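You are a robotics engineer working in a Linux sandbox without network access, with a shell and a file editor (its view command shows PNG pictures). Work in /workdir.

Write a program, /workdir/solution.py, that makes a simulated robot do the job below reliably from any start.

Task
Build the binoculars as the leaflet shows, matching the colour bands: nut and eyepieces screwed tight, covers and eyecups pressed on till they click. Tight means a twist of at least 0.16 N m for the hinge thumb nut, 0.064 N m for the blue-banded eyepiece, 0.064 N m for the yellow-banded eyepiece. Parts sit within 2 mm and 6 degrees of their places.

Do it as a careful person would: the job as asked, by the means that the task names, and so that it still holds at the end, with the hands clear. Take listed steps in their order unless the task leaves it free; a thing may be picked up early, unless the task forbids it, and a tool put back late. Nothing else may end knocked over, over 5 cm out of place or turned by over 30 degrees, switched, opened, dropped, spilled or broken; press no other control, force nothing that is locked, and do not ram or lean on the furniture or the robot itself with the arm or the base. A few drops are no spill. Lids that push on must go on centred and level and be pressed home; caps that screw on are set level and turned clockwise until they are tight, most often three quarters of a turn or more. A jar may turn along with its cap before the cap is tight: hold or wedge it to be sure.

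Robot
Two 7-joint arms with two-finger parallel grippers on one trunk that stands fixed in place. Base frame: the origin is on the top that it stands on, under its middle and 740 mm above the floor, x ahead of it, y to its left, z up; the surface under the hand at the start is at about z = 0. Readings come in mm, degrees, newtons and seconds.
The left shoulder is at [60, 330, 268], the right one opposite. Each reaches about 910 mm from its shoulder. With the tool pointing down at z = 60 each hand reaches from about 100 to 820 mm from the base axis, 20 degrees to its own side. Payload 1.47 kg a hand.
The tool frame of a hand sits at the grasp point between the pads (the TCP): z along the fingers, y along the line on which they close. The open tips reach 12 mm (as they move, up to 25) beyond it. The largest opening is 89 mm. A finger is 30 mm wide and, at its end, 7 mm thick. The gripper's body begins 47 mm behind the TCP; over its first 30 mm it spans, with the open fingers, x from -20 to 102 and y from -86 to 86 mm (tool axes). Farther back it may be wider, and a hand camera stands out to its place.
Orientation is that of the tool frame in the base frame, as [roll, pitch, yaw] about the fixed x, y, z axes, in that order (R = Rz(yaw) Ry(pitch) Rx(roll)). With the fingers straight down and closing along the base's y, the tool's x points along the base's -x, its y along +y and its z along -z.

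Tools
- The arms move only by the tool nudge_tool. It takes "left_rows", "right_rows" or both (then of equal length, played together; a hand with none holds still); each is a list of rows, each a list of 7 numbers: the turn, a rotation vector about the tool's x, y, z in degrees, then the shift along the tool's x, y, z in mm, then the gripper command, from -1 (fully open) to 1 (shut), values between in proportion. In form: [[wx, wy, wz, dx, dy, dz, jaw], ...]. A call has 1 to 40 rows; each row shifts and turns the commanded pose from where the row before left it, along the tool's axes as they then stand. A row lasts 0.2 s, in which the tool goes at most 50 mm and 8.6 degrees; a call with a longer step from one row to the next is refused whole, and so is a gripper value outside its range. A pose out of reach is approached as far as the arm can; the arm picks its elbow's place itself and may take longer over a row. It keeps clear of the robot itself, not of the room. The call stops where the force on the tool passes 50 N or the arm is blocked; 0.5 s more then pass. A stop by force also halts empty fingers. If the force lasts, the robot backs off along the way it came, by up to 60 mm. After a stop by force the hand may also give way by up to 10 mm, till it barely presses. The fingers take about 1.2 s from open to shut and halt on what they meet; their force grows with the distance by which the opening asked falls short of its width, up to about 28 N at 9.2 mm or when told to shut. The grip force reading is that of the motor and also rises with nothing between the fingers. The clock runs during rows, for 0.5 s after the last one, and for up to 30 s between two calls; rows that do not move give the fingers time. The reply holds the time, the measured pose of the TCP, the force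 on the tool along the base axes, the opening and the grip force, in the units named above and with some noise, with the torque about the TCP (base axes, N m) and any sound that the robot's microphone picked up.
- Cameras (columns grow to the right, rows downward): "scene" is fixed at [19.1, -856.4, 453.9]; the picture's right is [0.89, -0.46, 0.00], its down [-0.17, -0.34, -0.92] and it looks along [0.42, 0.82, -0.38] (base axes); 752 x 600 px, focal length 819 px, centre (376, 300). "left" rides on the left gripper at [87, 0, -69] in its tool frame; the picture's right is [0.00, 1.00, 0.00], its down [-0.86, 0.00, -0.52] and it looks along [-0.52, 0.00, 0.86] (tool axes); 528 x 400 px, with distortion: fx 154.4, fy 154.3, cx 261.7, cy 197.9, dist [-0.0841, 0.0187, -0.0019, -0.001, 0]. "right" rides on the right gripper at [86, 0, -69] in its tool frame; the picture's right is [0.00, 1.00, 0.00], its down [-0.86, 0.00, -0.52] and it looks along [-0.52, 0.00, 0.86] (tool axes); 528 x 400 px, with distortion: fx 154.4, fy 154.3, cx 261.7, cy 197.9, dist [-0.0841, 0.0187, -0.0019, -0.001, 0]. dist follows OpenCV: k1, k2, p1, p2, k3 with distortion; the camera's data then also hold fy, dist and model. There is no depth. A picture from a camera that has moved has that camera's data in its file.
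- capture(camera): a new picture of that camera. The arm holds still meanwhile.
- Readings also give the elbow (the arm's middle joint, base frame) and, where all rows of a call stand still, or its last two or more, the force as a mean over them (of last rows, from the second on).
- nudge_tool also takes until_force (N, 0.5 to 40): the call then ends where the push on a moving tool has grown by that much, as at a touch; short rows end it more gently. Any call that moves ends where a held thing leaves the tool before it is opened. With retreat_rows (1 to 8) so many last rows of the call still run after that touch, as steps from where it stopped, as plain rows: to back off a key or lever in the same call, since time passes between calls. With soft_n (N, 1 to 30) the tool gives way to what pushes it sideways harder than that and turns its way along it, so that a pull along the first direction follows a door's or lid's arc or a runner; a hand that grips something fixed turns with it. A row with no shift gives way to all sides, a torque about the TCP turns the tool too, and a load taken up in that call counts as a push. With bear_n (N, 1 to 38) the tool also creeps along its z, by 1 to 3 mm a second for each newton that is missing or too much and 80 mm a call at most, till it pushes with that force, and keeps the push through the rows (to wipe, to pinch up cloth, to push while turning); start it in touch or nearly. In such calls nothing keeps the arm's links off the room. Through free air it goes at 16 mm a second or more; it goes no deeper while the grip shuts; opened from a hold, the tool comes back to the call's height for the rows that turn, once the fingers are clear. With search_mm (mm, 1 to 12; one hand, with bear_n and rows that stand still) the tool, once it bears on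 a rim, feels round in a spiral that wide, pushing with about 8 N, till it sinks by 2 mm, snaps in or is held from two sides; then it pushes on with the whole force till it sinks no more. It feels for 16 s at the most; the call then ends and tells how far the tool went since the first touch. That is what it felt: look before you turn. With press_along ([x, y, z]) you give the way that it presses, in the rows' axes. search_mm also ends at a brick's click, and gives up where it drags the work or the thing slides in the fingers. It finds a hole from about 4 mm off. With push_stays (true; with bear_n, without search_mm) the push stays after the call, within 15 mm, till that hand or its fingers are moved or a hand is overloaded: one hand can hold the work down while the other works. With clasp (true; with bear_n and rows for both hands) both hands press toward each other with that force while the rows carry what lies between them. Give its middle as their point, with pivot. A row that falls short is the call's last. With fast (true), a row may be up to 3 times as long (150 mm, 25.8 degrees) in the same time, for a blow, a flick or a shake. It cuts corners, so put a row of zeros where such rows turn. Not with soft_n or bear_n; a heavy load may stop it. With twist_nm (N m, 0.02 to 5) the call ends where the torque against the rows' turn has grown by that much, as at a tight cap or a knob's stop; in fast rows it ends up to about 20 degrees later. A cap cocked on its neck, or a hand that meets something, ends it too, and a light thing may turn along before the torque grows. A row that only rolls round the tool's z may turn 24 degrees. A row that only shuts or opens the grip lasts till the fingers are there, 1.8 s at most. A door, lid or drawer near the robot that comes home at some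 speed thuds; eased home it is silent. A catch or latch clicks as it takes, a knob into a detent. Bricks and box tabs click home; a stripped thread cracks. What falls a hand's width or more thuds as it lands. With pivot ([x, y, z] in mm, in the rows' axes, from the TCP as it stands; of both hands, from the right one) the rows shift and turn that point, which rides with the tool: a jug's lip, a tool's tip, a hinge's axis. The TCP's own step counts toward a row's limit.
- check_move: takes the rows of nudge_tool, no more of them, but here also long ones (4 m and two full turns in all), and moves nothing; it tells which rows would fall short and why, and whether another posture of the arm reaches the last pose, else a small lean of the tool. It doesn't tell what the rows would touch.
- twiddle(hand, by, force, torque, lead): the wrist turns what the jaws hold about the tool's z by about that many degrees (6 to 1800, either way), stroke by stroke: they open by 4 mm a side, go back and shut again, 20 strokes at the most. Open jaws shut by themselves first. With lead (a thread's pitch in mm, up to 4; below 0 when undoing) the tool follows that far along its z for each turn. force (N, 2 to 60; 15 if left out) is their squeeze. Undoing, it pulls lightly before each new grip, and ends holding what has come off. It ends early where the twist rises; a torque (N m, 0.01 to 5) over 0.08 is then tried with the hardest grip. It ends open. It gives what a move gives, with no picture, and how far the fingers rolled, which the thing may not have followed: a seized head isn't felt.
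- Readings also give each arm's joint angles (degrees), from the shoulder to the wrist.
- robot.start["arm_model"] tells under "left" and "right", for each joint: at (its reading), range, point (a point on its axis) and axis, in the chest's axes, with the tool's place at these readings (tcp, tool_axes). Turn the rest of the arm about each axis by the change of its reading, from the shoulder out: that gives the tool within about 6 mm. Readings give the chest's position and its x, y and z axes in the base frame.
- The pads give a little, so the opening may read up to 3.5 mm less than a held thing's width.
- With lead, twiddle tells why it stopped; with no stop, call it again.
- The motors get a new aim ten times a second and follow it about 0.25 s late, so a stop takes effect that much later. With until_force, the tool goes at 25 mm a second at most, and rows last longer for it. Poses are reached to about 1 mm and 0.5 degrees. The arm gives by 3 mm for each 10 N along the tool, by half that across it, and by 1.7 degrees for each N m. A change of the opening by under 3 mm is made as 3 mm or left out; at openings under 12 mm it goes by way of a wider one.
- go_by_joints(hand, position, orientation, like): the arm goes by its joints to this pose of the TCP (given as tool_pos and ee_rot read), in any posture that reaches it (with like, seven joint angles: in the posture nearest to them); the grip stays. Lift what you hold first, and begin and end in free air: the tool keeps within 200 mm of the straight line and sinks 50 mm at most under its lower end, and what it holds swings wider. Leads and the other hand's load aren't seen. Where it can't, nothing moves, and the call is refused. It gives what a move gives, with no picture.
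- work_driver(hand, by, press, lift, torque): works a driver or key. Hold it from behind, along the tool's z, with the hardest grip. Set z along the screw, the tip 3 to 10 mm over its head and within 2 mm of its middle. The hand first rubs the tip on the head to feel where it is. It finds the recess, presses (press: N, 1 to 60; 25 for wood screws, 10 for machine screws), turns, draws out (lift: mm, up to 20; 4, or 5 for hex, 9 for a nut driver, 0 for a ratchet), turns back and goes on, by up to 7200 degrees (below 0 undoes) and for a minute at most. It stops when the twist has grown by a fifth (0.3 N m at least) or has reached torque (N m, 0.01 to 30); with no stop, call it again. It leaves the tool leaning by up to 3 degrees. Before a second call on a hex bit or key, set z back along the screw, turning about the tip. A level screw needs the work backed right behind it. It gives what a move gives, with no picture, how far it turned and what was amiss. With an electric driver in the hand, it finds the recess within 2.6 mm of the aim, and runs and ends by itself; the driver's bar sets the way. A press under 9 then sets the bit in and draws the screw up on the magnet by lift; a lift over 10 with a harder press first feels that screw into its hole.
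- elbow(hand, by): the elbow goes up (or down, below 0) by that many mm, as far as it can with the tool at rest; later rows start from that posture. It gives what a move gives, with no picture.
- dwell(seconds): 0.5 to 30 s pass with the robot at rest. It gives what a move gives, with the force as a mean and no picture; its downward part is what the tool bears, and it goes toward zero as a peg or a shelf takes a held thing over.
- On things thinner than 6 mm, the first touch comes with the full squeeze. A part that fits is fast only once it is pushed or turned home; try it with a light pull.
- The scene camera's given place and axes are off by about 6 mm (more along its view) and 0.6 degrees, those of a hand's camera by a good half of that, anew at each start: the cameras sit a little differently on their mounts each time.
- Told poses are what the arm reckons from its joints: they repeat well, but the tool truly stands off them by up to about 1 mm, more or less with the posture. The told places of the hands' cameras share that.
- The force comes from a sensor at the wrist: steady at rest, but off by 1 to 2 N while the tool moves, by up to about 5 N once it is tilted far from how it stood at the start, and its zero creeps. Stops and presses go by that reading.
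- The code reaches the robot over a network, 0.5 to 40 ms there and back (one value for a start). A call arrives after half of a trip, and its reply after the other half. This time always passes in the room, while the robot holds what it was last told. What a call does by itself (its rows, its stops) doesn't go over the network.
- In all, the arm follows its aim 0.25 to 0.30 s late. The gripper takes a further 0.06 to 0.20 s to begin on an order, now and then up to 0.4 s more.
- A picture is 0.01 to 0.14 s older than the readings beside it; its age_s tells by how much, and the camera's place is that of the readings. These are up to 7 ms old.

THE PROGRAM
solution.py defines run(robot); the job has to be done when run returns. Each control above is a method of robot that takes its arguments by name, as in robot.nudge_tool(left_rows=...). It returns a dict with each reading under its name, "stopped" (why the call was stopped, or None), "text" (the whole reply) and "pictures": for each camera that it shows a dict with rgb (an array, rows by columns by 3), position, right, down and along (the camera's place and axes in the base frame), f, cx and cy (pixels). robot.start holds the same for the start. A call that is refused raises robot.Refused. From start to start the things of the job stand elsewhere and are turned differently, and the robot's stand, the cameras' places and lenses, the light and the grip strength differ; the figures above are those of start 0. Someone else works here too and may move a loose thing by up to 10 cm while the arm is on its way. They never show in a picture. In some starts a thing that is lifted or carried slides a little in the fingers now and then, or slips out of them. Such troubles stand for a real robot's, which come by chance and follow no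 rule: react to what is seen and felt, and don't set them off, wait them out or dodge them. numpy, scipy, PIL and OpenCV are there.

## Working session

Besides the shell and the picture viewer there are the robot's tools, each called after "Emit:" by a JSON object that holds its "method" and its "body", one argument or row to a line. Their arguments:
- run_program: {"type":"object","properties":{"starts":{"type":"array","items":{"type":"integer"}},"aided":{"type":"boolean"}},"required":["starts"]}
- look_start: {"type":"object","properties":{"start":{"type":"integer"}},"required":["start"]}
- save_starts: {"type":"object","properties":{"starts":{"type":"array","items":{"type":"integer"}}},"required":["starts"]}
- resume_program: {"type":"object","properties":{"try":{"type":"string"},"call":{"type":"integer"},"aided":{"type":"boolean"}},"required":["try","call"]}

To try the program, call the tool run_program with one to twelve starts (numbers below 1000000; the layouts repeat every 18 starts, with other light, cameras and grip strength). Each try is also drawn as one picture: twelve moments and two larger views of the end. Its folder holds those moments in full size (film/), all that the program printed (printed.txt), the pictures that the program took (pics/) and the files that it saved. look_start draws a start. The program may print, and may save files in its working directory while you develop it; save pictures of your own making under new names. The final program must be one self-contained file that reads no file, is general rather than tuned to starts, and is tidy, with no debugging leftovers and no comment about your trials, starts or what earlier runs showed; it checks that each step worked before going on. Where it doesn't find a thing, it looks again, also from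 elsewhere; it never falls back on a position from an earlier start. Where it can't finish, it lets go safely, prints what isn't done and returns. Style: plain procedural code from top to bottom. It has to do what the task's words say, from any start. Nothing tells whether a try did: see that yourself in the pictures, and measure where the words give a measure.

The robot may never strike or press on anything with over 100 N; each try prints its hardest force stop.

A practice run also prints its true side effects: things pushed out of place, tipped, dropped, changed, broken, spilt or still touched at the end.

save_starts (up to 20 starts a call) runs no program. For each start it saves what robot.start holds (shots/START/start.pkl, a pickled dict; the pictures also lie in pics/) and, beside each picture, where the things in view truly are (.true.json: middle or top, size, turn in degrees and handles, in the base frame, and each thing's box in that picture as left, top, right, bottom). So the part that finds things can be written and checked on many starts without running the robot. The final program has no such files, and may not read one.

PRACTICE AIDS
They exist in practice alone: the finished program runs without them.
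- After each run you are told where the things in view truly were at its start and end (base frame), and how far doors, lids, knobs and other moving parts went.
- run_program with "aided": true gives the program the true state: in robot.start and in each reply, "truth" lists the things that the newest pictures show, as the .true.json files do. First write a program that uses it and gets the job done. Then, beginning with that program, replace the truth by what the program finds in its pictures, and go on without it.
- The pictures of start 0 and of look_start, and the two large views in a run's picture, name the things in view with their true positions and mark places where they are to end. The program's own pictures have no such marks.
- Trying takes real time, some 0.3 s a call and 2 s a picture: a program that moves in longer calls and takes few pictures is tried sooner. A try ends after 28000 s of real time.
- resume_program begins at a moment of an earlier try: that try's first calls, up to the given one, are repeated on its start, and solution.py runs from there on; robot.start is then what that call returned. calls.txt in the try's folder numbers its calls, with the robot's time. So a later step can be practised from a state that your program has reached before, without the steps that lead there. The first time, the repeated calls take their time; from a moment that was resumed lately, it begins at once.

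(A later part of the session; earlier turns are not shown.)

```bash
cd /workdir; wc -l src/*; cat mk.sh; ls tools; ls runs | tail -30
```

```text
   61 src/a_head.py
  187 src/b_arm.py
   45 src/c_cam.py
   58 src/d_map.py
   87 src/d_parts.py
  127 src/e_find.py
  179 src/f_fit.py
   81 src/f_mount.py
  267 src/g_plan.py
  243 src/h_take.py
  229 src/i_fit.py
 1564 total
#!/bin/bash
# mk.sh [final | statefile [last]]
cd /workdir
if [ "$1" = final ]; then cat src/*.py > solution.py; else (cat src/*.py tools/dev.py; echo "RESUME='$1'; LAST=${2:-99}") > solution.py; fi
python3 -m py_compile solution.py && wc -l solution.py
base0.py
cal1.py
cal2.py
cal3.py
cam.py
cm1.py
cm2.py
cm3.py
cm4.py
db.py
det1.py
det2.py
det3.py
det4.py
det5.py
dev.py
ed.py
final.py
fit1.py
fuse1.py
geo1.py
geo2.py
hand1.py
ik.py
kin.py
layouts.py
lg.sh
ls.sh
map1.py
map2.py
mont.py
pairs.py
plan1.py
plan2.py
plan3.py
pops.py
seats.py
slides.py
st.sh
sv.py
t1.py
t10.py
t11.py
t12.py
t13.py
t2.py
t3.py
t4.py
t5.py
t6.py
t9.py
vw.py
xp.py
031_start7
031_start8
032_start202
032_start203
032_start204
032_start205
032_start206
032_start207
032_start209
032_start211
032_start212
032_start213
032_start214
032_start215
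033_start0
033_start1
034_start209
035_start209
036_start306
036_start307
036_start309
036_start310
036_start312
036_start313
036_start314
036_start319
036_start320
036_start321
036_start322
036_start323
```

```bash
cd /workdir; cat src/a_head.py src/b_arm.py
```

```text
"""Builds the binoculars: finds the parts with the hand cameras and fits them in the leaflet's order.

Lengths are in mm and angles in degrees. A hand's attitude is a heading (where its camera side
points on the table), a tilt about the closing line (above 0 raises the camera) and a sideways lean.
"""
import functools
import itertools

import cv2
import numpy as np
from scipy.ndimage import gaussian_filter1d, maximum_filter1d
from scipy.optimize import least_squares
from scipy.spatial.transform import Rotation

SIDE = {"left": 1, "right": -1}
OTHER = {"left": "right", "right": "left"}
UP = np.array([0.0, 0.0, 1.0])
FULL_GAP = 89.0
CAMERA_ON_TOOL = np.array([87.0, 0.0, -69.0])

state = {}


# ---------------------------------------------------------------- geometry

def wrap(angle):
    return (angle + 180) % 360 - 180


def toward(heading):
    return np.array([np.cos(np.radians(heading)), np.sin(np.radians(heading)), 0.0])


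def bearing(vector):
    return np.degrees(np.arctan2(vector[1], vector[0]))


def about(axis, angle):
    return Rotation.from_euler(axis, angle, degrees=True).as_matrix()


def attitude(heading, tilt=0.0, lean=0.0):
    return about("xyz", [180 + lean, -tilt, heading])


def angles_of(axes):
    roll, pitch, yaw = Rotation.from_matrix(axes).as_euler("xyz", degrees=True)
    return yaw, -pitch, wrap(roll - 180)


def unit(vectors):
    return vectors / np.maximum(np.linalg.norm(vectors, axis=-1, keepdims=True), 1e-9)


def dot(a, b):
    return (a * b).sum(-1)


def angle_about(a, b, axis):
    return np.degrees(np.arctan2(dot(np.cross(a, b), axis), dot(a, b)))


# ---------------------------------------------------------------- arms

JOINT_LOW = np.array([-170, -110, -170, 5, -170, -90, -165])
JOINT_HIGH = np.array([170, 112, 170, 172, 170, 172, 165])
ROLL_RANGE = 145
# Balls on the tool that stand for gripper, wrist and camera (x, y, z, radius), and the columns that stand for the arm's
# own shoulder and the other one (x, y toward the hand's own side, lowest point, radius).
BALLS = np.array([[0, 0, -90, 56], [0, 0, -247, 36], [75, 0, -85, 20]])
COLUMNS = np.array([[60, 330, 225, 82], [62, -263, 255, 74]])


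def shoulder(hand):
    return np.array([60.0, 330.0 * SIDE[hand], 268.0])


def tip_reach(gap):
    """How far the finger tips stand beyond the TCP at this opening."""
    return np.sqrt(55 ** 2 - (gap / 2 - 9) ** 2) - 30.04


def robot_room(hand, position, axes):
    """About how far the hand and its wrist stay from the shoulders."""
    offsets = (position + BALLS[:, None, :3] @ axes.T) * [1, SIDE[hand], 1] - COLUMNS[:, :3]
    offsets[..., 2] = np.minimum(offsets[..., 2], 0)
    return (np.linalg.norm(offsets, axis=-1) - COLUMNS[:, 3] - BALLS[:, 3:]).min()


def easy_posture(hand, position, axes):
    """The least strained joint angles for a tool pose and their strain, or (None, inf)."""
    sign = -SIDE[hand]
    q7 = np.tile(np.arange(-164, 165, 4.0), 4)
    fold, flip = np.repeat([[1, 1, -1, -1], [1, -1, 1, -1]], len(q7) // 4, axis=1)
    roll, z7 = np.radians(sign * q7)[:, None], axes[:, 2]
    x6 = np.sin(roll) * axes[:, 1] - np.cos(roll) * axes[:, 0]
    span = position - 246.8 * z7 + 76 * x6 - shoulder(hand)
    length, line = np.linalg.norm(span, axis=1), unit(span)
    upper, fore = np.hypot(293, 52.5), np.hypot(342.5, 77.5)
    bend = (length ** 2 - upper ** 2 - fore ** 2) / (2 * upper * fore)
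    q4 = np.arccos(np.clip(bend, -1, 1)) + np.arctan2(52.5, 293) + np.arctan2(77.5, 342.5)
    sideways, forward = dot(line, x6), dot(line, z7)
    lean = (342.5 + 293 * np.cos(q4) + 52.5 * np.sin(q4)) / length / np.maximum(np.hypot(sideways, forward), 1e-9)
    pitch = (np.arctan2(sideways, forward) + fold * np.arccos(np.clip(lean, -1, 1)))[:, None]
    z4 = np.cos(pitch) * z7 + np.sin(pitch) * x6
    x4 = unit(line - dot(line, z4)[:, None] * z4) * np.sign(52.5 * np.cos(q4) - 293 * np.sin(q4) - 77.5)[:, None]
    y4 = np.cross(z4, x4)
    z3 = np.cos(q4)[:, None] * z4 - np.sin(q4)[:, None] * x4
    y2, y6 = unit(np.cross(UP, z3)) * flip[:, None], np.cross(z7, x6)
    joints = np.c_[sign * angle_about(np.array([0.0, 1.0, 0.0]), y2, UP), angle_about(UP, z3, y2),
                   sign * angle_about(y2, y4, z3), np.degrees(q4), sign * angle_about(y4, y6, z4),
                   angle_about(z4, z7, y6), q7]
    joints = joints[(abs(bend) < 1) & (abs(lean) < 1) & np.all((joints > JOINT_LOW) & (joints < JOINT_HIGH), axis=1)]
    if not len(joints):
        return None, np.inf
    margin = np.minimum(joints - JOINT_LOW, JOINT_HIGH - joints)
    swivel = joints[:, 2] * np.minimum(abs(joints[:, 1]) / 15, 1)
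    strain = (swivel / 60) ** 2 + (joints[:, 4] / 90) ** 2 + (np.maximum(1 - margin / 20, 0) ** 2).sum(1)
    return joints[np.argmin(strain)], strain.min() + max(1 - robot_room(hand, position, axes) / 35, 0) ** 2


def command(name, **arguments):
    """Calls the robot, keeps its readings and counts the catches heard to take; a refused call counts as stopped."""
    try:
        reply = getattr(state["robot"], name)(**arguments)
    except state["robot"].Refused as refusal:
        return dict(state["reply"], stopped=str(refusal))
    if "left_tool_pos" in reply and name != "check_move":
        state["reply"] = reply
    heard = " ".join(line for line in reply["text"].splitlines() if line.startswith("heard"))
    state["clicks"] += heard.count("snap") - heard.count("pop")
    return reply


def reading(hand, name):
    return np.array(state["reply"][hand + "_" + name], float)


def wrench(hand):
    return np.r_[reading(hand, "wrist_force"), reading(hand, "moment")]


def tool_pose(hand):
    return reading(hand, "tool_pos"), about("xyz", reading(hand, "ee_rot"))


def turned(axes, spin):
    return axes @ Rotation.from_rotvec(spin, degrees=True).as_matrix()


def spin_between(axes, other_axes):
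    return Rotation.from_matrix(axes.T @ other_axes).as_rotvec(degrees=True)


def rows_through(hand, poses):
    return [[*spin_between(axes, next_axes), *axes.T @ (next_position - position)]
            for (position, axes), (next_position, next_axes) in zip([state["aim"][hand]] + poses, poses)]


def arrived(hand, position, axes):
    now, now_axes = tool_pose(hand)
    return np.linalg.norm(now - position) < 7 and np.linalg.norm(spin_between(now_axes, axes)) < 3


def nudge(hand, rows, **options):
    """Plays rows of six numbers with the jaws as they are; tells whether the hand was stopped or fell short.

    Rows start from the commanded pose, which no reading gives, so it is tracked here and drawn toward the measured one.
    """
    position, axes = state["aim"][hand]
    for row in rows:
        position, axes = position + axes @ row[3:], turned(axes, row[:3])
    reply = command("nudge_tool", **{hand + "_rows": [[*map(float, row), state["jaw"][hand]] for row in rows]}, **options)
    halted = bool(reply["stopped"]) or not arrived(hand, position, axes)
    now, now_axes = tool_pose(hand)
    trust = 0 if halted else 0.75
    state["aim"][hand] = (now + (position - now) * trust * np.exp(-np.linalg.norm(np.array(rows)[:, 3:].sum(0)) / 150),
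                          turned(now_axes, trust * spin_between(now_axes, axes)))
    return halted


def follow(hand, poses, step=45.0, rest=0, **options):
    """Moves through the poses in steps that a row can make; tells whether the hand was stopped or fell short."""
    steps = []
    for (position, axes), (next_position, next_axes) in zip([state["aim"][hand]] + poses, poses):
        shift, spin = next_position - position, spin_between(axes, next_axes)
        count = int(max(np.linalg.norm(shift) / step, np.linalg.norm(spin) / 8.2)) + 1
        steps += [(position + share * shift, turned(axes, share * spin)) for share in np.arange(1, count + 1) / count]
    rows = rows_through(hand, steps + steps[-1:] * rest)
    return any(nudge(hand, rows[first:first + 40], **options) for first in range(0, len(rows), 40))


def feel_to(hand, position, axes, step=4.0, force=4.0):
    """Moves gently; tells whether the hand met something on the way."""
    return follow(hand, [(position, axes)], step=step, until_force=force)


def rise(hand, by, **options):
    position, axes = state["aim"][hand]
    return follow(hand, [(position + by * UP, axes)], step=min(by / 2, 20), **options)


def jaw_for(gap):
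    return float(np.clip(1 - 2 * gap / FULL_GAP, -1, 1))


def set_gap(hand, gap):
    state["jaw"][hand] = jaw_for(gap)
    nudge(hand, [np.zeros(6)])


def swing(hand, position, axes, detour):
    """Poses at the table's height, half a row apart, that lead round the shoulder from the tool's place to a pose.

    The detour takes the hand upright through the middle of its reach.
    """
    joints = easy_posture(hand, position, axes)[0]
    knots = []
    for (point, frame), roll in ((state["aim"][hand], reading(hand, "joint angles")[6]),
                                 ((position, axes), 0.0 if joints is None else joints[6])):
        offset = point - shoulder(hand)
        heading, tilt, lean = angles_of(frame)
        twist = roll * SIDE[hand] + wrap(heading - bearing(offset) - roll * SIDE[hand])
        knots.append(np.array([np.hypot(*offset[:2]), bearing(offset), twist, tilt, lean]))
    if detour:
        radius, azimuth, twist = np.mean(knots, axis=0)[:3]
        knots.insert(1, np.array([np.clip(radius, 350, 450), SIDE[hand] * max(SIDE[hand] * azimuth, -50), twist, 0, 0]))
    marks = knots[:1]
    for first, last in zip(knots, knots[1:]):
        change = last - first
        length = np.hypot(change[0], np.radians(change[1]) * max(first[0], last[0]))
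        count = int(max(length / 37, np.linalg.norm([change[1] + change[2], *change[3:]]) / 7.9)) + 1
        marks += list(np.linspace(first, last, 2 * count + 1)[1:])
    return [(shoulder(hand) * [1, 1, 0] + radius * toward(azimuth), attitude(azimuth + twist, tilt, lean))
            for radius, azimuth, twist, tilt, lean in marks]


def reachable(hand, poses):
    poses = poses[:-4:len(poses) // 30 + 1] + poses[-4:]
    rows = [[*map(float, row), state["jaw"][hand]] for row in rows_through(hand, poses)]
    reply = command("check_move", **{hand + "_rows": rows})
    return not reply.get("stopped") and hand + " hand would fall short" not in reply


def tangled(hand):
    """Tells whether the elbow has swung far out or the wrist has turned over."""
    joints = reading(hand, "joint angles")
    return abs(joints[2]) * min(abs(joints[1]) / 15, 1) > 50 or abs(joints[4]) > 60 or joints[5] < 0
```

```bash
cd /workdir; cat src/g_plan.py
```

```text
# ---------------------------------------------------------------- choosing grips, spots and ways

# How high above a part's foot the finger tips take it for fitting.
TIP_HEIGHT = {"collar": 1.5, "red ring": 1.5, "nut": 2.5, "mounted prism": 10.5, "bare prism": 7, "dioptre ring": 1.5,
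              "eyecup": 4, "blue cover": 21, "yellow cover": 21, "blue eyepiece": 22, "yellow eyepiece": 22}
SPARE_GAP = 12
WRIST = np.vstack([circle(50, y, -76, -247)[::2, [0, 2, 1]] for y in np.linspace(-105, 105, 15)])
BODY_BLOCKS = ((PLATE, 9.5), ((-32, 32, -78, 78), 60), ((-25, 25, -71, 71), 71), ((-4, 23, -72, 72), 88), (7, PIN_TOP))


def height_map(without=None):
    """How high things stand on each cell of the table."""
    layers = [state["furniture"]] + [top * (outside(shape, MAP - state["body"]) < 0.5) for shape, top in BODY_BLOCKS]
    layers += [(part["place"][2] + extent(part)[2]) * (footprint(part, MAP) < 1)
               for part in state["parts"] + state["fitted"] if part is not without]
    return np.float32(np.max(layers, axis=0))


def widened(heights, by):
    return cv2.dilate(heights, cv2.getStructuringElement(cv2.MORPH_ELLIPSE, (2 * int(by / MAP_STEP) + 1,) * 2))


@functools.cache
def hand_points(width, gap):
    """Points that outline a hand whose fingers move between two openings."""
    tip, half = tip_reach(width), gap / 2
    blocks = [corners(-16, 14.5, width / 2, half + 9, tip - 14, tip, 4), corners(-17, 17, half, half + 19, tip - 50, tip - 14, 9),
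              corners(-18, 18, half, half + 36, tip - 64, tip - 46, 10), corners(-18, 18, 40, 60 + 0.36 * gap, -95, tip - 62, 14),
              corners(-24, 24, 0, 58, -150, -45, 18), corners(24, 106, 0, 21, -120, -54, 20),
              corners(-74, -24, 0, 22, -140, -86, 22), corners(-48, 48, 0, 48, -300, -140, 30)]
    return np.vstack(blocks + [block * [1, -1, 1] for block in blocks])


def clearance(points, position, axes, heights):
    """How far the lowest of some points on the tool, or of the wrist that hangs under a tilted one, stands above things."""
    world = position + (np.vstack([points, WRIST]) if axes[2, 0] > 0.35 else points) @ axes.T
    cells = np.clip(np.round((world[:, :2] - MAP[0, 0, :2]) / MAP_STEP).astype(int), 0, np.array(heights.shape) - 1)
    return (world[:, 2] - heights[cells[:, 0], cells[:, 1]]).min()


def way_over(hand, position, axes, points, without=None):
    """A low way that clears everything, is easy on the arm and ends over the given pose."""
    heights = np.maximum(widened(height_map(without), 12), 48)
    ways = []
    for detour in (False, True):
        poses = swing(hand, position, axes, detour)
        needed = np.array([14 - clearance(points, *pose, heights) for pose in poses])
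        lowest = max(needed[-1], position[2])
        needed = maximum_filter1d(needed, 3)
        needed[[0, -1]] = np.maximum(needed[[0, -1]], [state["aim"][hand][0][2], lowest])
        count = np.arange(len(poses))
        levels = np.max(needed - 12 * abs(count - count[:, None]), axis=1)
        way = [(place + level * UP, frame) for (place, frame), level in zip(poses, levels)][::2]
        strain = max([0.6] + [easy_posture(hand, *pose)[1] for pose in way[1:-1]])
        ways.append((strain + 0.15 * detour, way + [(poses[-1][0] + lowest * UP, axes)]))
    return min(ways, key=lambda way: way[0])[1]


def empty_way(hand, position, axes):
    gap = round(float(reading(hand, "finger_gap")))
    return way_over(hand, position, axes, hand_points(gap, gap))


def get_clear(hand):
    """Lifts a hand that can't swing away, by the first of some gentle ways that its arm can make."""
    now, axes = tool_pose(hand)
    outward = 90 * unit((now - shoulder(hand)) * [1, 1, 0])
    ways = [[(now + 50 * UP + drift / 6, axes), (now + max(270 - now[2], 50) * UP + drift, frame)]
            for frame in (attitude(angles_of(axes)[0]), axes)
            for drift in (0 * UP, outward, -outward, 90 * toward(0), 90 * toward(60 * SIDE[hand]))]
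    follow(hand, next((way for way in ways if reachable(hand, way)), ways[0]), step=10, until_force=8)


def park(hand):
    """Takes a hand out of the other's way and gives its arm an easy posture again; tells whether it is out of the way."""
    position, axes = shoulder(hand) * [1, 1, 0] + 380 * toward(60 * SIDE[hand]) + 320 * UP, attitude(60 * SIDE[hand])
    for _ in range(3):
        if arrived(hand, position, axes) and not tangled(hand):
            break
        way = empty_way(hand, position, axes)
        if not arrived(hand, position, axes) and (not reachable(hand, way) or follow(hand, way)):
            get_clear(hand)
        if (tangled(hand) or not arrived(hand, position, axes)) and tool_pose(hand)[0][2] > body_top() + 75:
            command("go_by_joints", hand=hand, position=position.tolist(), orientation=[180, 0, 60 * SIDE[hand]],
                    like=easy_posture(hand, position, axes)[0].tolist())
            state["aim"][hand] = tool_pose(hand)
    return tool_pose(hand)[0][1] * SIDE[hand] > 500


def surroundings(without):
    """Height maps with growing margins round everything but one part, the robot's own pillars included."""
    heights = height_map(without)
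    for at, radius, top in PILLARS:
        heights[outside(radius, MAP - at) < 0] = top
    return [widened(heights, margin) for margin in (0, 2, 6, 14)]


def pose_cost(hand, position, axes, points, maps):
    """Low for a tool pose with an easy arm and room to spare; inf where it would touch or can't be reached."""
    if clearance(points, position, axes, maps[0]) < 0.4:
        return np.inf
    strain = easy_posture(hand, position, axes)[1]
    cramped = sum(weight * (clearance(points, position, axes, heights) < 0.4) for weight, heights in zip((2, 0.8, 0.3), maps[1:]))
    return strain + cramped if strain < 1.6 else np.inf


def grip_width(part, turn):
    return extent(part)[1 if is_round(part) or turn % 180 == 0 else 0]


def grip_on(part, turn, tilt, lean, tips, offset):
    """A grip turned from the part's heading, its lowest finger corner this high, set off toward its camera side."""
    heading = part["heading"] + turn
    axes, width = attitude(heading, tilt, lean), grip_width(part, turn)
    tip, outer = tip_reach(width), (width + SPARE_GAP) / 2 + 9
    depth = np.max(corners(-16, 14.5, -outer, outer, tip, tip) @ -axes[2])
    pad = axes @ [-8 * np.clip(tilt / 20, -1, 1), 0, tip - 6]
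    return {"position": part["place"] + offset * toward(heading) - pad * [1, 1, 0] + (tips + depth) * UP, "axes": axes,
            "width": width, "gap": width + SPARE_GAP, "spec": (turn, tilt, lean, tips, offset)}


def shove_on(part, turn, tilt, lean, tips, course):
    """The pose from which shut fingers push a part along the table, the hand turned from their course."""
    axes, ahead = attitude(course + turn, tilt, lean), toward(course)
    length, width, height = extent(part)
    rear = length / 2 if is_round(part) else abs(toward(course - part["heading"])) @ [length / 2, width / 2, 0]
    points = hand_points(0, 0) @ axes.T
    lift = tips - points[:, 2].min()
    lead = np.max(points[points[:, 2] + lift < height + 3] @ ahead)
    aside = np.cross(UP, ahead) * (np.cross(UP, ahead) @ axes[:, 2]) * tip_reach(0)
    return {"position": part["place"] - (rear + 4 + lead) * ahead - aside + lift * UP, "axes": axes, "ahead": ahead,
            "width": 0, "gap": 0, "spec": (turn, tilt, lean, tips, course)}


def replanned(grip):
    """The grip's pose for the place at which its part is now known to be."""
    return (shove_on if grip["purpose"] == "shove" else grip_on)(grip["part"], *grip["spec"])


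def open_points(grip):
    return hand_points(grip["width"], grip["gap"])


def grip_specs(part, purpose):
    """The grips that serve a purpose: to seat a part, to turn it toward upright or only to move it."""
    kind, tall = part["kind"], extent(part)[2]
    turns = range(0, 360, 15) if is_round(part) else (0, 180) if kind == "bare prism" else (0, 90, 180, 270)
    if purpose == "turn" and part["pitch"] == TIPPED:
        return [(0, tilt, 0, 24, -5) for tilt in (-25, -10, 5)]
    if purpose == "turn":
        return [(0, -30, 0, 13, -3) if "cover" in kind else (0, -30, 0, 2.6, 9)]
    if purpose == "move":
        tips = (15, 30) if tall > 40 else (12,) if tall > 30 else (1.5,) if tall < 14 else (1.5, 5 if kind == "bare prism" else tall / 2)
        leans = (0, 12, -12, 20, -20) if "prism" in kind else (0, 12, -12)
        specs = itertools.product(turns[::1 + is_round(part)], (0, 15, -15, 30, -30, 45, 60), leans, tips, (0, 7, -7))
        return [spec for spec in specs if not (part["pitch"] and spec[0] % 180 and (spec[2] or spec[4] or part["pitch"] == TIPPED))
                and spec[3] + (grip_width(part, spec[0]) + 15) * np.sin(np.radians(abs(spec[2]))) < tall - 5.5]
    if kind == "mounted prism":
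        return list(itertools.product((90, 270), [0], [0], [TIP_HEIGHT[kind]], (6, -6)))
    return [(turn, 0, 0, TIP_HEIGHT[kind], 0) for turn in ((90, 270) if "cover" in kind else turns)]


def seat_attitudes(hand, kind, spec, seat):
    """Strain and axes, easiest first, of the attitudes in which a hand can fit a part that it holds so."""
    point = state["body"] + seat + 40 * UP
    headings = (90, -90)
    if "cover" in kind:
        headings = [spec[0]]
    elif kind == "mounted prism":
        headings = [-90 * np.sign(spec[4] * seat[1])]
    elif kind in THREADS:
        headings = [bearing(point - shoulder(hand)) + ROLL_RANGE]
    strains = sorted((easy_posture(hand, point, attitude(heading))[1], heading) for heading in headings)
    return [(strain, attitude(heading + state["pin"][hand][1])) for strain, heading in strains if strain < 1.2]


def good_grips(part, purpose, seat, maps, plain=False):
    """The grips that can be made on a part for a purpose, each with its cost; plain ones neither lean nor are set off."""
    grips = []
    for spec, hand in itertools.product(grip_specs(part, purpose), SIDE):
        if plain and (spec[2] or spec[4]):
            continue
        grip = dict(grip_on(part, *spec), hand=hand, purpose=purpose, part=part)
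        cost = pose_cost(hand, grip["position"], grip["axes"], open_points(grip), maps)
        if cost < np.inf and purpose == "seat":
            cost += min([strain for strain, _ in seat_attitudes(hand, part["kind"], spec, seat)], default=np.inf)
        if purpose == "move":
            cost += 2 + abs(spec[1]) / 40 + (spec[2] / 16) ** 2 + abs(spec[4]) / 20 + 1.5 * (grip["width"] > 65)
        if cost < np.inf:
            grips.append(dict(grip, cost=cost + np.linalg.norm(grip["position"] - shoulder(hand)) / 1500))
    return grips


def next_purpose(part):
    return "turn" if part["pitch"] else "seat"


def good_shoves(part, seat, maps):
    """The ways to push a cramped part to where it can be gripped, each with its cost."""
    shoves, tall = [], extent(part)[2]
    courses = list(range(0, 360, 45)) + [round(part["heading"] + turn) for turn in (0, 90, 180, 270) if not is_round(part)]
    for course, stroke in itertools.product(courses, (45, 80, 115)):
        ahead, askew = toward(course), abs(toward(course - part["heading"])) * (not is_round(part))
        path = [dict(part, place=part["place"] + share * stroke * ahead) for share in (0.25, 0.5, 0.75, 1)]
        rolls = "eyepiece" in part["kind"] and askew[1] > 0.25
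        if rolls or any(maps[0][footprint(there, MAP) < margin].any() for there, margin in zip(path, (-3, -3, -2, 1))):
            continue
        grips = good_grips(path[-1], next_purpose(part), seat, maps) + good_grips(path[-1], "move", seat, maps, plain=True)
        then = min([grip["cost"] for grip in grips], default=np.inf)
        specs = itertools.product((0, 90, 180, 270), (0, 15, -15, 30, -30, 45), (0, 15, -15, 28, -28), (2, 11)[:1 + (tall > 17)])
        for spec in specs if then < 3.2 else ():
            shove = dict(shove_on(part, *spec, course), purpose="shove", part=part, stroke=stroke)
            for hand in SIDE if shove["axes"][:, 2] @ ahead > (0.2 if tall > 30 else -0.3) else ():
                cost = 0
                for share in (0, 1, 0.5):
                    if cost < np.inf:
                        cost = max(cost, pose_cost(hand, shove["position"] + share * stroke * ahead, shove["axes"], open_points(shove), maps))
                cost += (2.3 + then / 5 + stroke / 400 + askew.prod() + (abs(spec[1]) + abs(spec[2])) / 100 + spec[3] / 40
                         + 0.2 * (spec[0] % 180 == 0) + np.linalg.norm(shove["position"] - shoulder(hand)) / 1500)
                if cost < np.inf:
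                    shoves.append(dict(shove, hand=hand, cost=cost))
    return shoves


def grips_in_order(kind, seat, failed):
    """All grips on the loose parts of a kind, best first; moving and shoving come in where the others are poor."""
    def cost(grip):
        return grip["cost"] + sum(0.15 * (old["hand"] == grip["hand"]) + 0.2 * (old["purpose"] == grip["purpose"])
                                  + 0.4 * (old["spec"] == grip["spec"]) for old in failed)
    parts = [(part, surroundings(part)) for part in state["parts"] if part["kind"] == kind]
    grips = []
    for stage, limit in enumerate((2.2, 3.3, np.inf)):
        for part, maps in parts:
            grips += good_shoves(part, seat, maps) if stage == 2 else good_grips(part, (next_purpose(part), "move")[stage], seat, maps)
        grips.sort(key=cost)
        while grips and cost(grips[0]) < limit:
            yield grips.pop(0)


def free_spots(grip, seat):
    """Yields tool poses that set a held part down on a new spot where its next grip is easy, with the part as it then is."""
    hand, part = grip["hand"], grip["part"]
    pitch = part["pitch"] if grip["purpose"] != "turn" else LYING if part["pitch"] == TIPPED else STANDING
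    tilt = grip["spec"][1] + part["pitch"] - pitch
    maps, (origin, own_axes) = surroundings(part), grip["held"]
    room = cv2.distanceTransform(np.uint8(maps[0] == 0), cv2.DIST_L2, 5)[::10, ::10] * MAP_STEP
    places = MAP[::10, ::10]
    usable = (room > max(extent(part)[:2]) / 2 + 35) & (outside(WORK_RADIUS - 60, places - state["body"]) < 0) & (places[..., 0] > 150)
    for kind, place in state["spots"]:
        usable &= (kind != part["kind"]) | (outside(60, places - place) > 0)
    radius = np.linalg.norm((places - shoulder(hand))[..., :2], axis=-1)
    effort = (abs(radius - 400 - 1.7 * max(tilt, 0)) + np.linalg.norm(places - part["place"], axis=-1) / 3
              + 3 * np.maximum(110 - room, 0) + np.maximum(220 - places[..., 0], 0))
    for twists in ((0, 30, -30, 55, -55), (80, -80, 105, -105, 135, -135)):
        for place in places[usable][np.argsort(effort[usable])][:250]:
            for twist in twists:
                axes = attitude(bearing(place - shoulder(hand)) + twist, tilt)
                there = dict(part, place=place, pitch=pitch, roll=part["roll"] * (pitch > 0),
                             heading=bearing(axes @ own_axes[:, 2 * (pitch > 0)]))
                position = part_pose(there)[0] - axes @ origin
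                if (pose_cost(hand, position + UP, axes, open_points(grip), maps) < 0.7
                        and easy_posture(hand, position + 90 * UP, axes)[1] < 0.8
                        and any(grip["cost"] < 1.2 for grip in good_grips(there, next_purpose(there), seat, maps))):
                    yield position, axes, there
                    break
```

```bash
cd /workdir; cat src/h_take.py
```

```text
# ---------------------------------------------------------------- looking round

# Camera places over the left half of the table, and the hand's heading there; the right hand mirrors them.
SURVEY = ((170, 150, 195), (240, 440, 240), (350, 280, 225), (400, 400, 350), (410, 120, 0), (290, 130, 20), (270, -20, 330))
BODY_VIEWS = ((90, 0, 200), (0, 25, 215), (270, 0, 200), (180, -25, 215))


def view_from(hand, eye, heading, rest=0):
    axes = attitude(heading)
    position = eye - axes @ CAMERA_ON_TOOL
    follow(hand, empty_way(hand, position, axes) + [(position, axes)], rest=rest)
    return aim(take_view(hand))


def nearest_hand_first():
    return sorted(SIDE, key=lambda hand: abs(tool_pose(hand)[0][1]))


def make_ready(hand):
    """Gives a hand the table to itself; tells whether the other one is out of its way."""
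    alone = park(OTHER[hand])
    if tangled(hand) and alone:
        park(hand)
    return alone


def look_round(attempt):
    """Views of the whole table; each attempt looks from somewhat different places."""
    shift = 25 * toward(120 * attempt) * (attempt > 0) + (280 + 15 * (attempt % 2)) * UP
    views = []
    for hand in nearest_hand_first():
        if tool_pose(hand)[0][2] < 200:
            get_clear(hand)
        if make_ready(hand):
            set_gap(hand, FULL_GAP)
            views += [view_from(hand, shift + [x, y * SIDE[hand], 0], heading * SIDE[hand]) for x, y, heading in SURVEY]
    return views


def calibrate(hand, views):
    make_ready(hand)
    for turn in (0, 20, -20):
        close = [view_from(hand, state["body"] + [0, y * SIDE[hand], z], (heading + turn) * SIDE[hand], rest=3)
                 for heading, y, z in BODY_VIEWS]
        if fit_mount(hand, close, views):
            return True
    return False


def take_stock(views):
    """Lists the loose parts that are still needed and maps what else stands on the table."""
    maps = {height: top_map(views, height, tall_things()) for height in (LOW_MAP, HIGH_MAP)}
    wanted = [kind for kind, _, _ in STEPS[len(state["fitted"]):]]
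    views = [with_slopes(view) for view in views]
    state["parts"] = [sharpen(part, views) for part in find_parts({height: maps[height][0] for height in maps}, wanted)]
    state["furniture"] = find_furniture(*maps[LOW_MAP])


def get_bearings():
    """Finds the stand, the leaflet and the parts, and lets each arm measure the body for itself."""
    for attempt in range(3):
        views = look_round(attempt)
        if find_stand_and_leaflet(views) and all(calibrate(hand, views) for hand in nearest_hand_first()):
            find_stand_and_leaflet(views)
            state["body"] = np.mean([place for place, _ in state["pin"].values()], axis=0) * [1, 1, 0]
            take_stock(views)
            return True
    return False


# ---------------------------------------------------------------- taking and putting down

def lookout(grip):
    """The pose over a grip from which the camera sees the part well: steeply, and a bare prism from its side."""
    part, (heading, tilt, _) = grip["part"], angles_of(grip["axes"])
    position = part["place"] + (extent(part)[2] + 85) * UP
    if part["kind"] == "bare prism":
        sides = part["heading"] + np.array([90, -90, 55, -55, 125, -125])
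        strains = [easy_posture(grip["hand"], position, attitude(side))[1] + 0.3 * (k > 1) for k, side in enumerate(sides)]
        return position, attitude(sides[np.argmin(strains)])
    return position, attitude(heading, min(tilt, 0))


def choose_grip(kind, seat, failed):
    """The best grip that the arm can reach; those much like one that it couldn't are passed over."""
    blocked = []
    for grip in grips_in_order(kind, seat, failed):
        if any(old["hand"] == grip["hand"] and np.linalg.norm(old["position"] - grip["position"]) < 15
               and np.linalg.norm(spin_between(old["axes"], grip["axes"])) < 10 for old in blocked):
            continue
        way = [(grip["position"] + height * UP, grip["axes"]) for height in (90, 45, 0)]
        if grip["purpose"] == "shove":
            way.append((grip["position"] + grip["stroke"] * grip["ahead"], grip["axes"]))
        if make_ready(grip["hand"]) and reachable(grip["hand"], way_over(grip["hand"], *lookout(grip), open_points(grip)) + way):
            return grip
        blocked.append(grip)
        if len(blocked) > 80:
            break
    return None


def close_view(grip):
    part = grip["part"]
    return with_slopes(take_view(grip["hand"]), [other for other in state["parts"]
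                                                 if other is not part and footprint(other, part["place"]) < 90])


def look_at(grip):
    """Measures the part anew from close by; tells whether it is there."""
    hand, part = grip["hand"], grip["part"]
    set_gap(hand, grip["gap"])
    if follow(hand, way_over(hand, *lookout(grip), open_points(grip)), rest=2):
        return False
    grip.update(view=close_view(grip), pitch=part["pitch"])
    part.update(identify(part, [grip["view"]], 20))
    seen = part["support"] > (0.18 if part["kind"] == "bare prism" else 0.32)
    if not seen:
        state["misses"].append((part["kind"], part["place"]))
    return seen


def outdated(grip):
    """Tells whether the part has turned out to be too far from where and how the grip was planned."""
    now = replanned(grip)
    return (np.linalg.norm(now["position"] - grip["position"]) > 8 or np.linalg.norm(spin_between(now["axes"], grip["axes"])) > 15
            or grip["part"]["pitch"] != grip["pitch"])


def shut_gap(grip):
    """The opening to ask for when gripping: soft rubber is only squeezed a little."""
    return grip["width"] - 10 if grip["part"]["kind"] == "eyecup" else 0


def loaded(grip):
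    """Tells whether the jaws are shut on something."""
    return reading(grip["hand"], "finger_gap") > 4 and reading(grip["hand"], "grasp_force") > 2.5


def holds(grip):
    """Tells whether the jaws are shut on something as wide as the part."""
    excess = reading(grip["hand"], "finger_gap") - grip["width"]
    return loaded(grip) and (-10 if shut_gap(grip) else -4.5) < excess < 2.5 + abs(grip["spec"][2]) / 2


def close_on(grip):
    set_gap(grip["hand"], shut_gap(grip))
    return holds(grip)


def let_go(grip):
    """Opens the jaws and lifts the hand till its fingers are clear of the part."""
    hand = grip["hand"]
    set_gap(hand, grip["gap"])
    nudge(hand, [np.r_[0, 0, 0, step * state["aim"][hand][1][2]] for step in (3, 7, 15, 15, 15)])


def shove(grip):
    """Pushes a part along the table with the shut fingers; tells whether it got well on."""
    grip.update(replanned(grip))
    hand, position, axes, ahead = (grip[key] for key in ("hand", "position", "axes", "ahead"))
    if follow(hand, way_over(hand, position, axes, open_points(grip))):
        return False
    if not feel_to(hand, position, axes):
        feel_to(hand, position + (grip["stroke"] + 4) * ahead, axes, force=5)
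    gone = (tool_pose(hand)[0] - position) @ ahead - 4
    grip["part"]["place"] = grip["part"]["place"] + max(gone, 0) * ahead
    position = state["aim"][hand][0] - 4 * ahead * (gone > 0)
    follow(hand, [(position, axes), (position + (extent(grip["part"])[2] + 25) * UP, axes)], step=15)
    return gone > 15


def take(grip):
    """Looks at the part once more from just above and grips it; tells whether it is in the hand."""
    hand, part = grip["hand"], grip["part"]
    grip.update(replanned(grip))
    hover, support = max(extent(part)[2] - grip["spec"][3], 0) + 18, part["support"]
    if (follow(hand, way_over(hand, grip["position"], grip["axes"], open_points(grip)))
            or feel_to(hand, grip["position"] + hover * UP, grip["axes"], step=10)):
        return False
    part.update(measure(part, [grip["view"], close_view(grip)], 2.5, 4))
    grip.update(replanned(grip))
    if part["support"] < 0.65 * support or feel_to(hand, grip["position"] + (hover - 12) * UP, grip["axes"]):
        return False
    feel_to(hand, grip["position"], grip["axes"], step=3)
    if tool_pose(hand)[0][2] > grip["position"][2] + 2.5 or not close_on(grip):
        let_go(grip)
        return False
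    grip["held"] = seat_in_hand(grip)
    return True


def seat_in_hand(grip):
    """Origin and axes of a freshly gripped part in the tool's frame: the jaws have centred and squared it."""
    part, (position, axes) = grip["part"], tool_pose(grip["hand"])
    if grip["spec"][2]:
        upright = grip_on(part, *grip["spec"][:2], 0, *grip["spec"][3:])
        position, axes = upright["position"] + abs(grip["spec"][2]) / 3 * UP, upright["axes"]
    heading = angles_of(axes)[0]
    place = part["place"] + toward(heading + 90) * (toward(heading + 90) @ (position - part["place"]))
    origin, own_axes = part_pose(dict(part, place=place, heading=heading - grip["spec"][0]))
    return axes.T @ (origin + state["pin"][grip["hand"]][0][2] * UP - position), axes.T @ own_axes


def loaded_way(grip, position, axes):
    length, width, height = SIZES[grip["part"]["kind"]]
    origin, own_axes = grip["held"]
    box = corners(-length / 2, length / 2, -width / 2, width / 2, 0, height, 12)
    points = np.vstack([hand_points(grip["width"], grip["width"]), origin + box @ own_axes.T])
    return way_over(grip["hand"], position, axes, points, grip["part"])


def carry_over(grip, position, axes):
    """Carries the held part till it hangs over a pose that the arm can reach; tells whether it got there."""
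    hand, way = grip["hand"], loaded_way(grip, position, axes)
    lift = way[0][0][2] - tool_pose(hand)[0][2]
    if not reachable(hand, way + [(position, axes)]) or lift > 8 and rise(hand, min(lift, 15)):
        return False
    return not follow(hand, way, rest=2) and loaded(grip)


def put_down(grip, seat):
    """Sets the held part down on a free spot, else where it was; tells whether the list of parts has its place."""
    hand, part = grip["hand"], grip["part"]
    spots = itertools.chain(itertools.islice(free_spots(grip, seat), 0, 90, 3), [(grip["position"], grip["axes"], part)])
    for position, axes, there in spots:
        if carry_over(grip, position, axes):
            if not feel_to(hand, position + 11 * UP, axes):
                feel_to(hand, position - 8 * UP, axes, step=1, force=2.5)
            if tool_pose(hand)[0][2] < position[2] + 18 and loaded(grip):
                in_order, grip["moved"] = holds(grip), there is not part
                let_go(grip)
                part.update(there)
                state["spots"].append((part["kind"], part["place"]))
                return in_order
            rise(hand, 60)
        if not loaded(grip):
            return False
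    position, axes = tool_pose(hand)
    feel_to(hand, position * [1, 1, 0], axes, step=2, force=2.5)
    let_go(grip)
    return False
```

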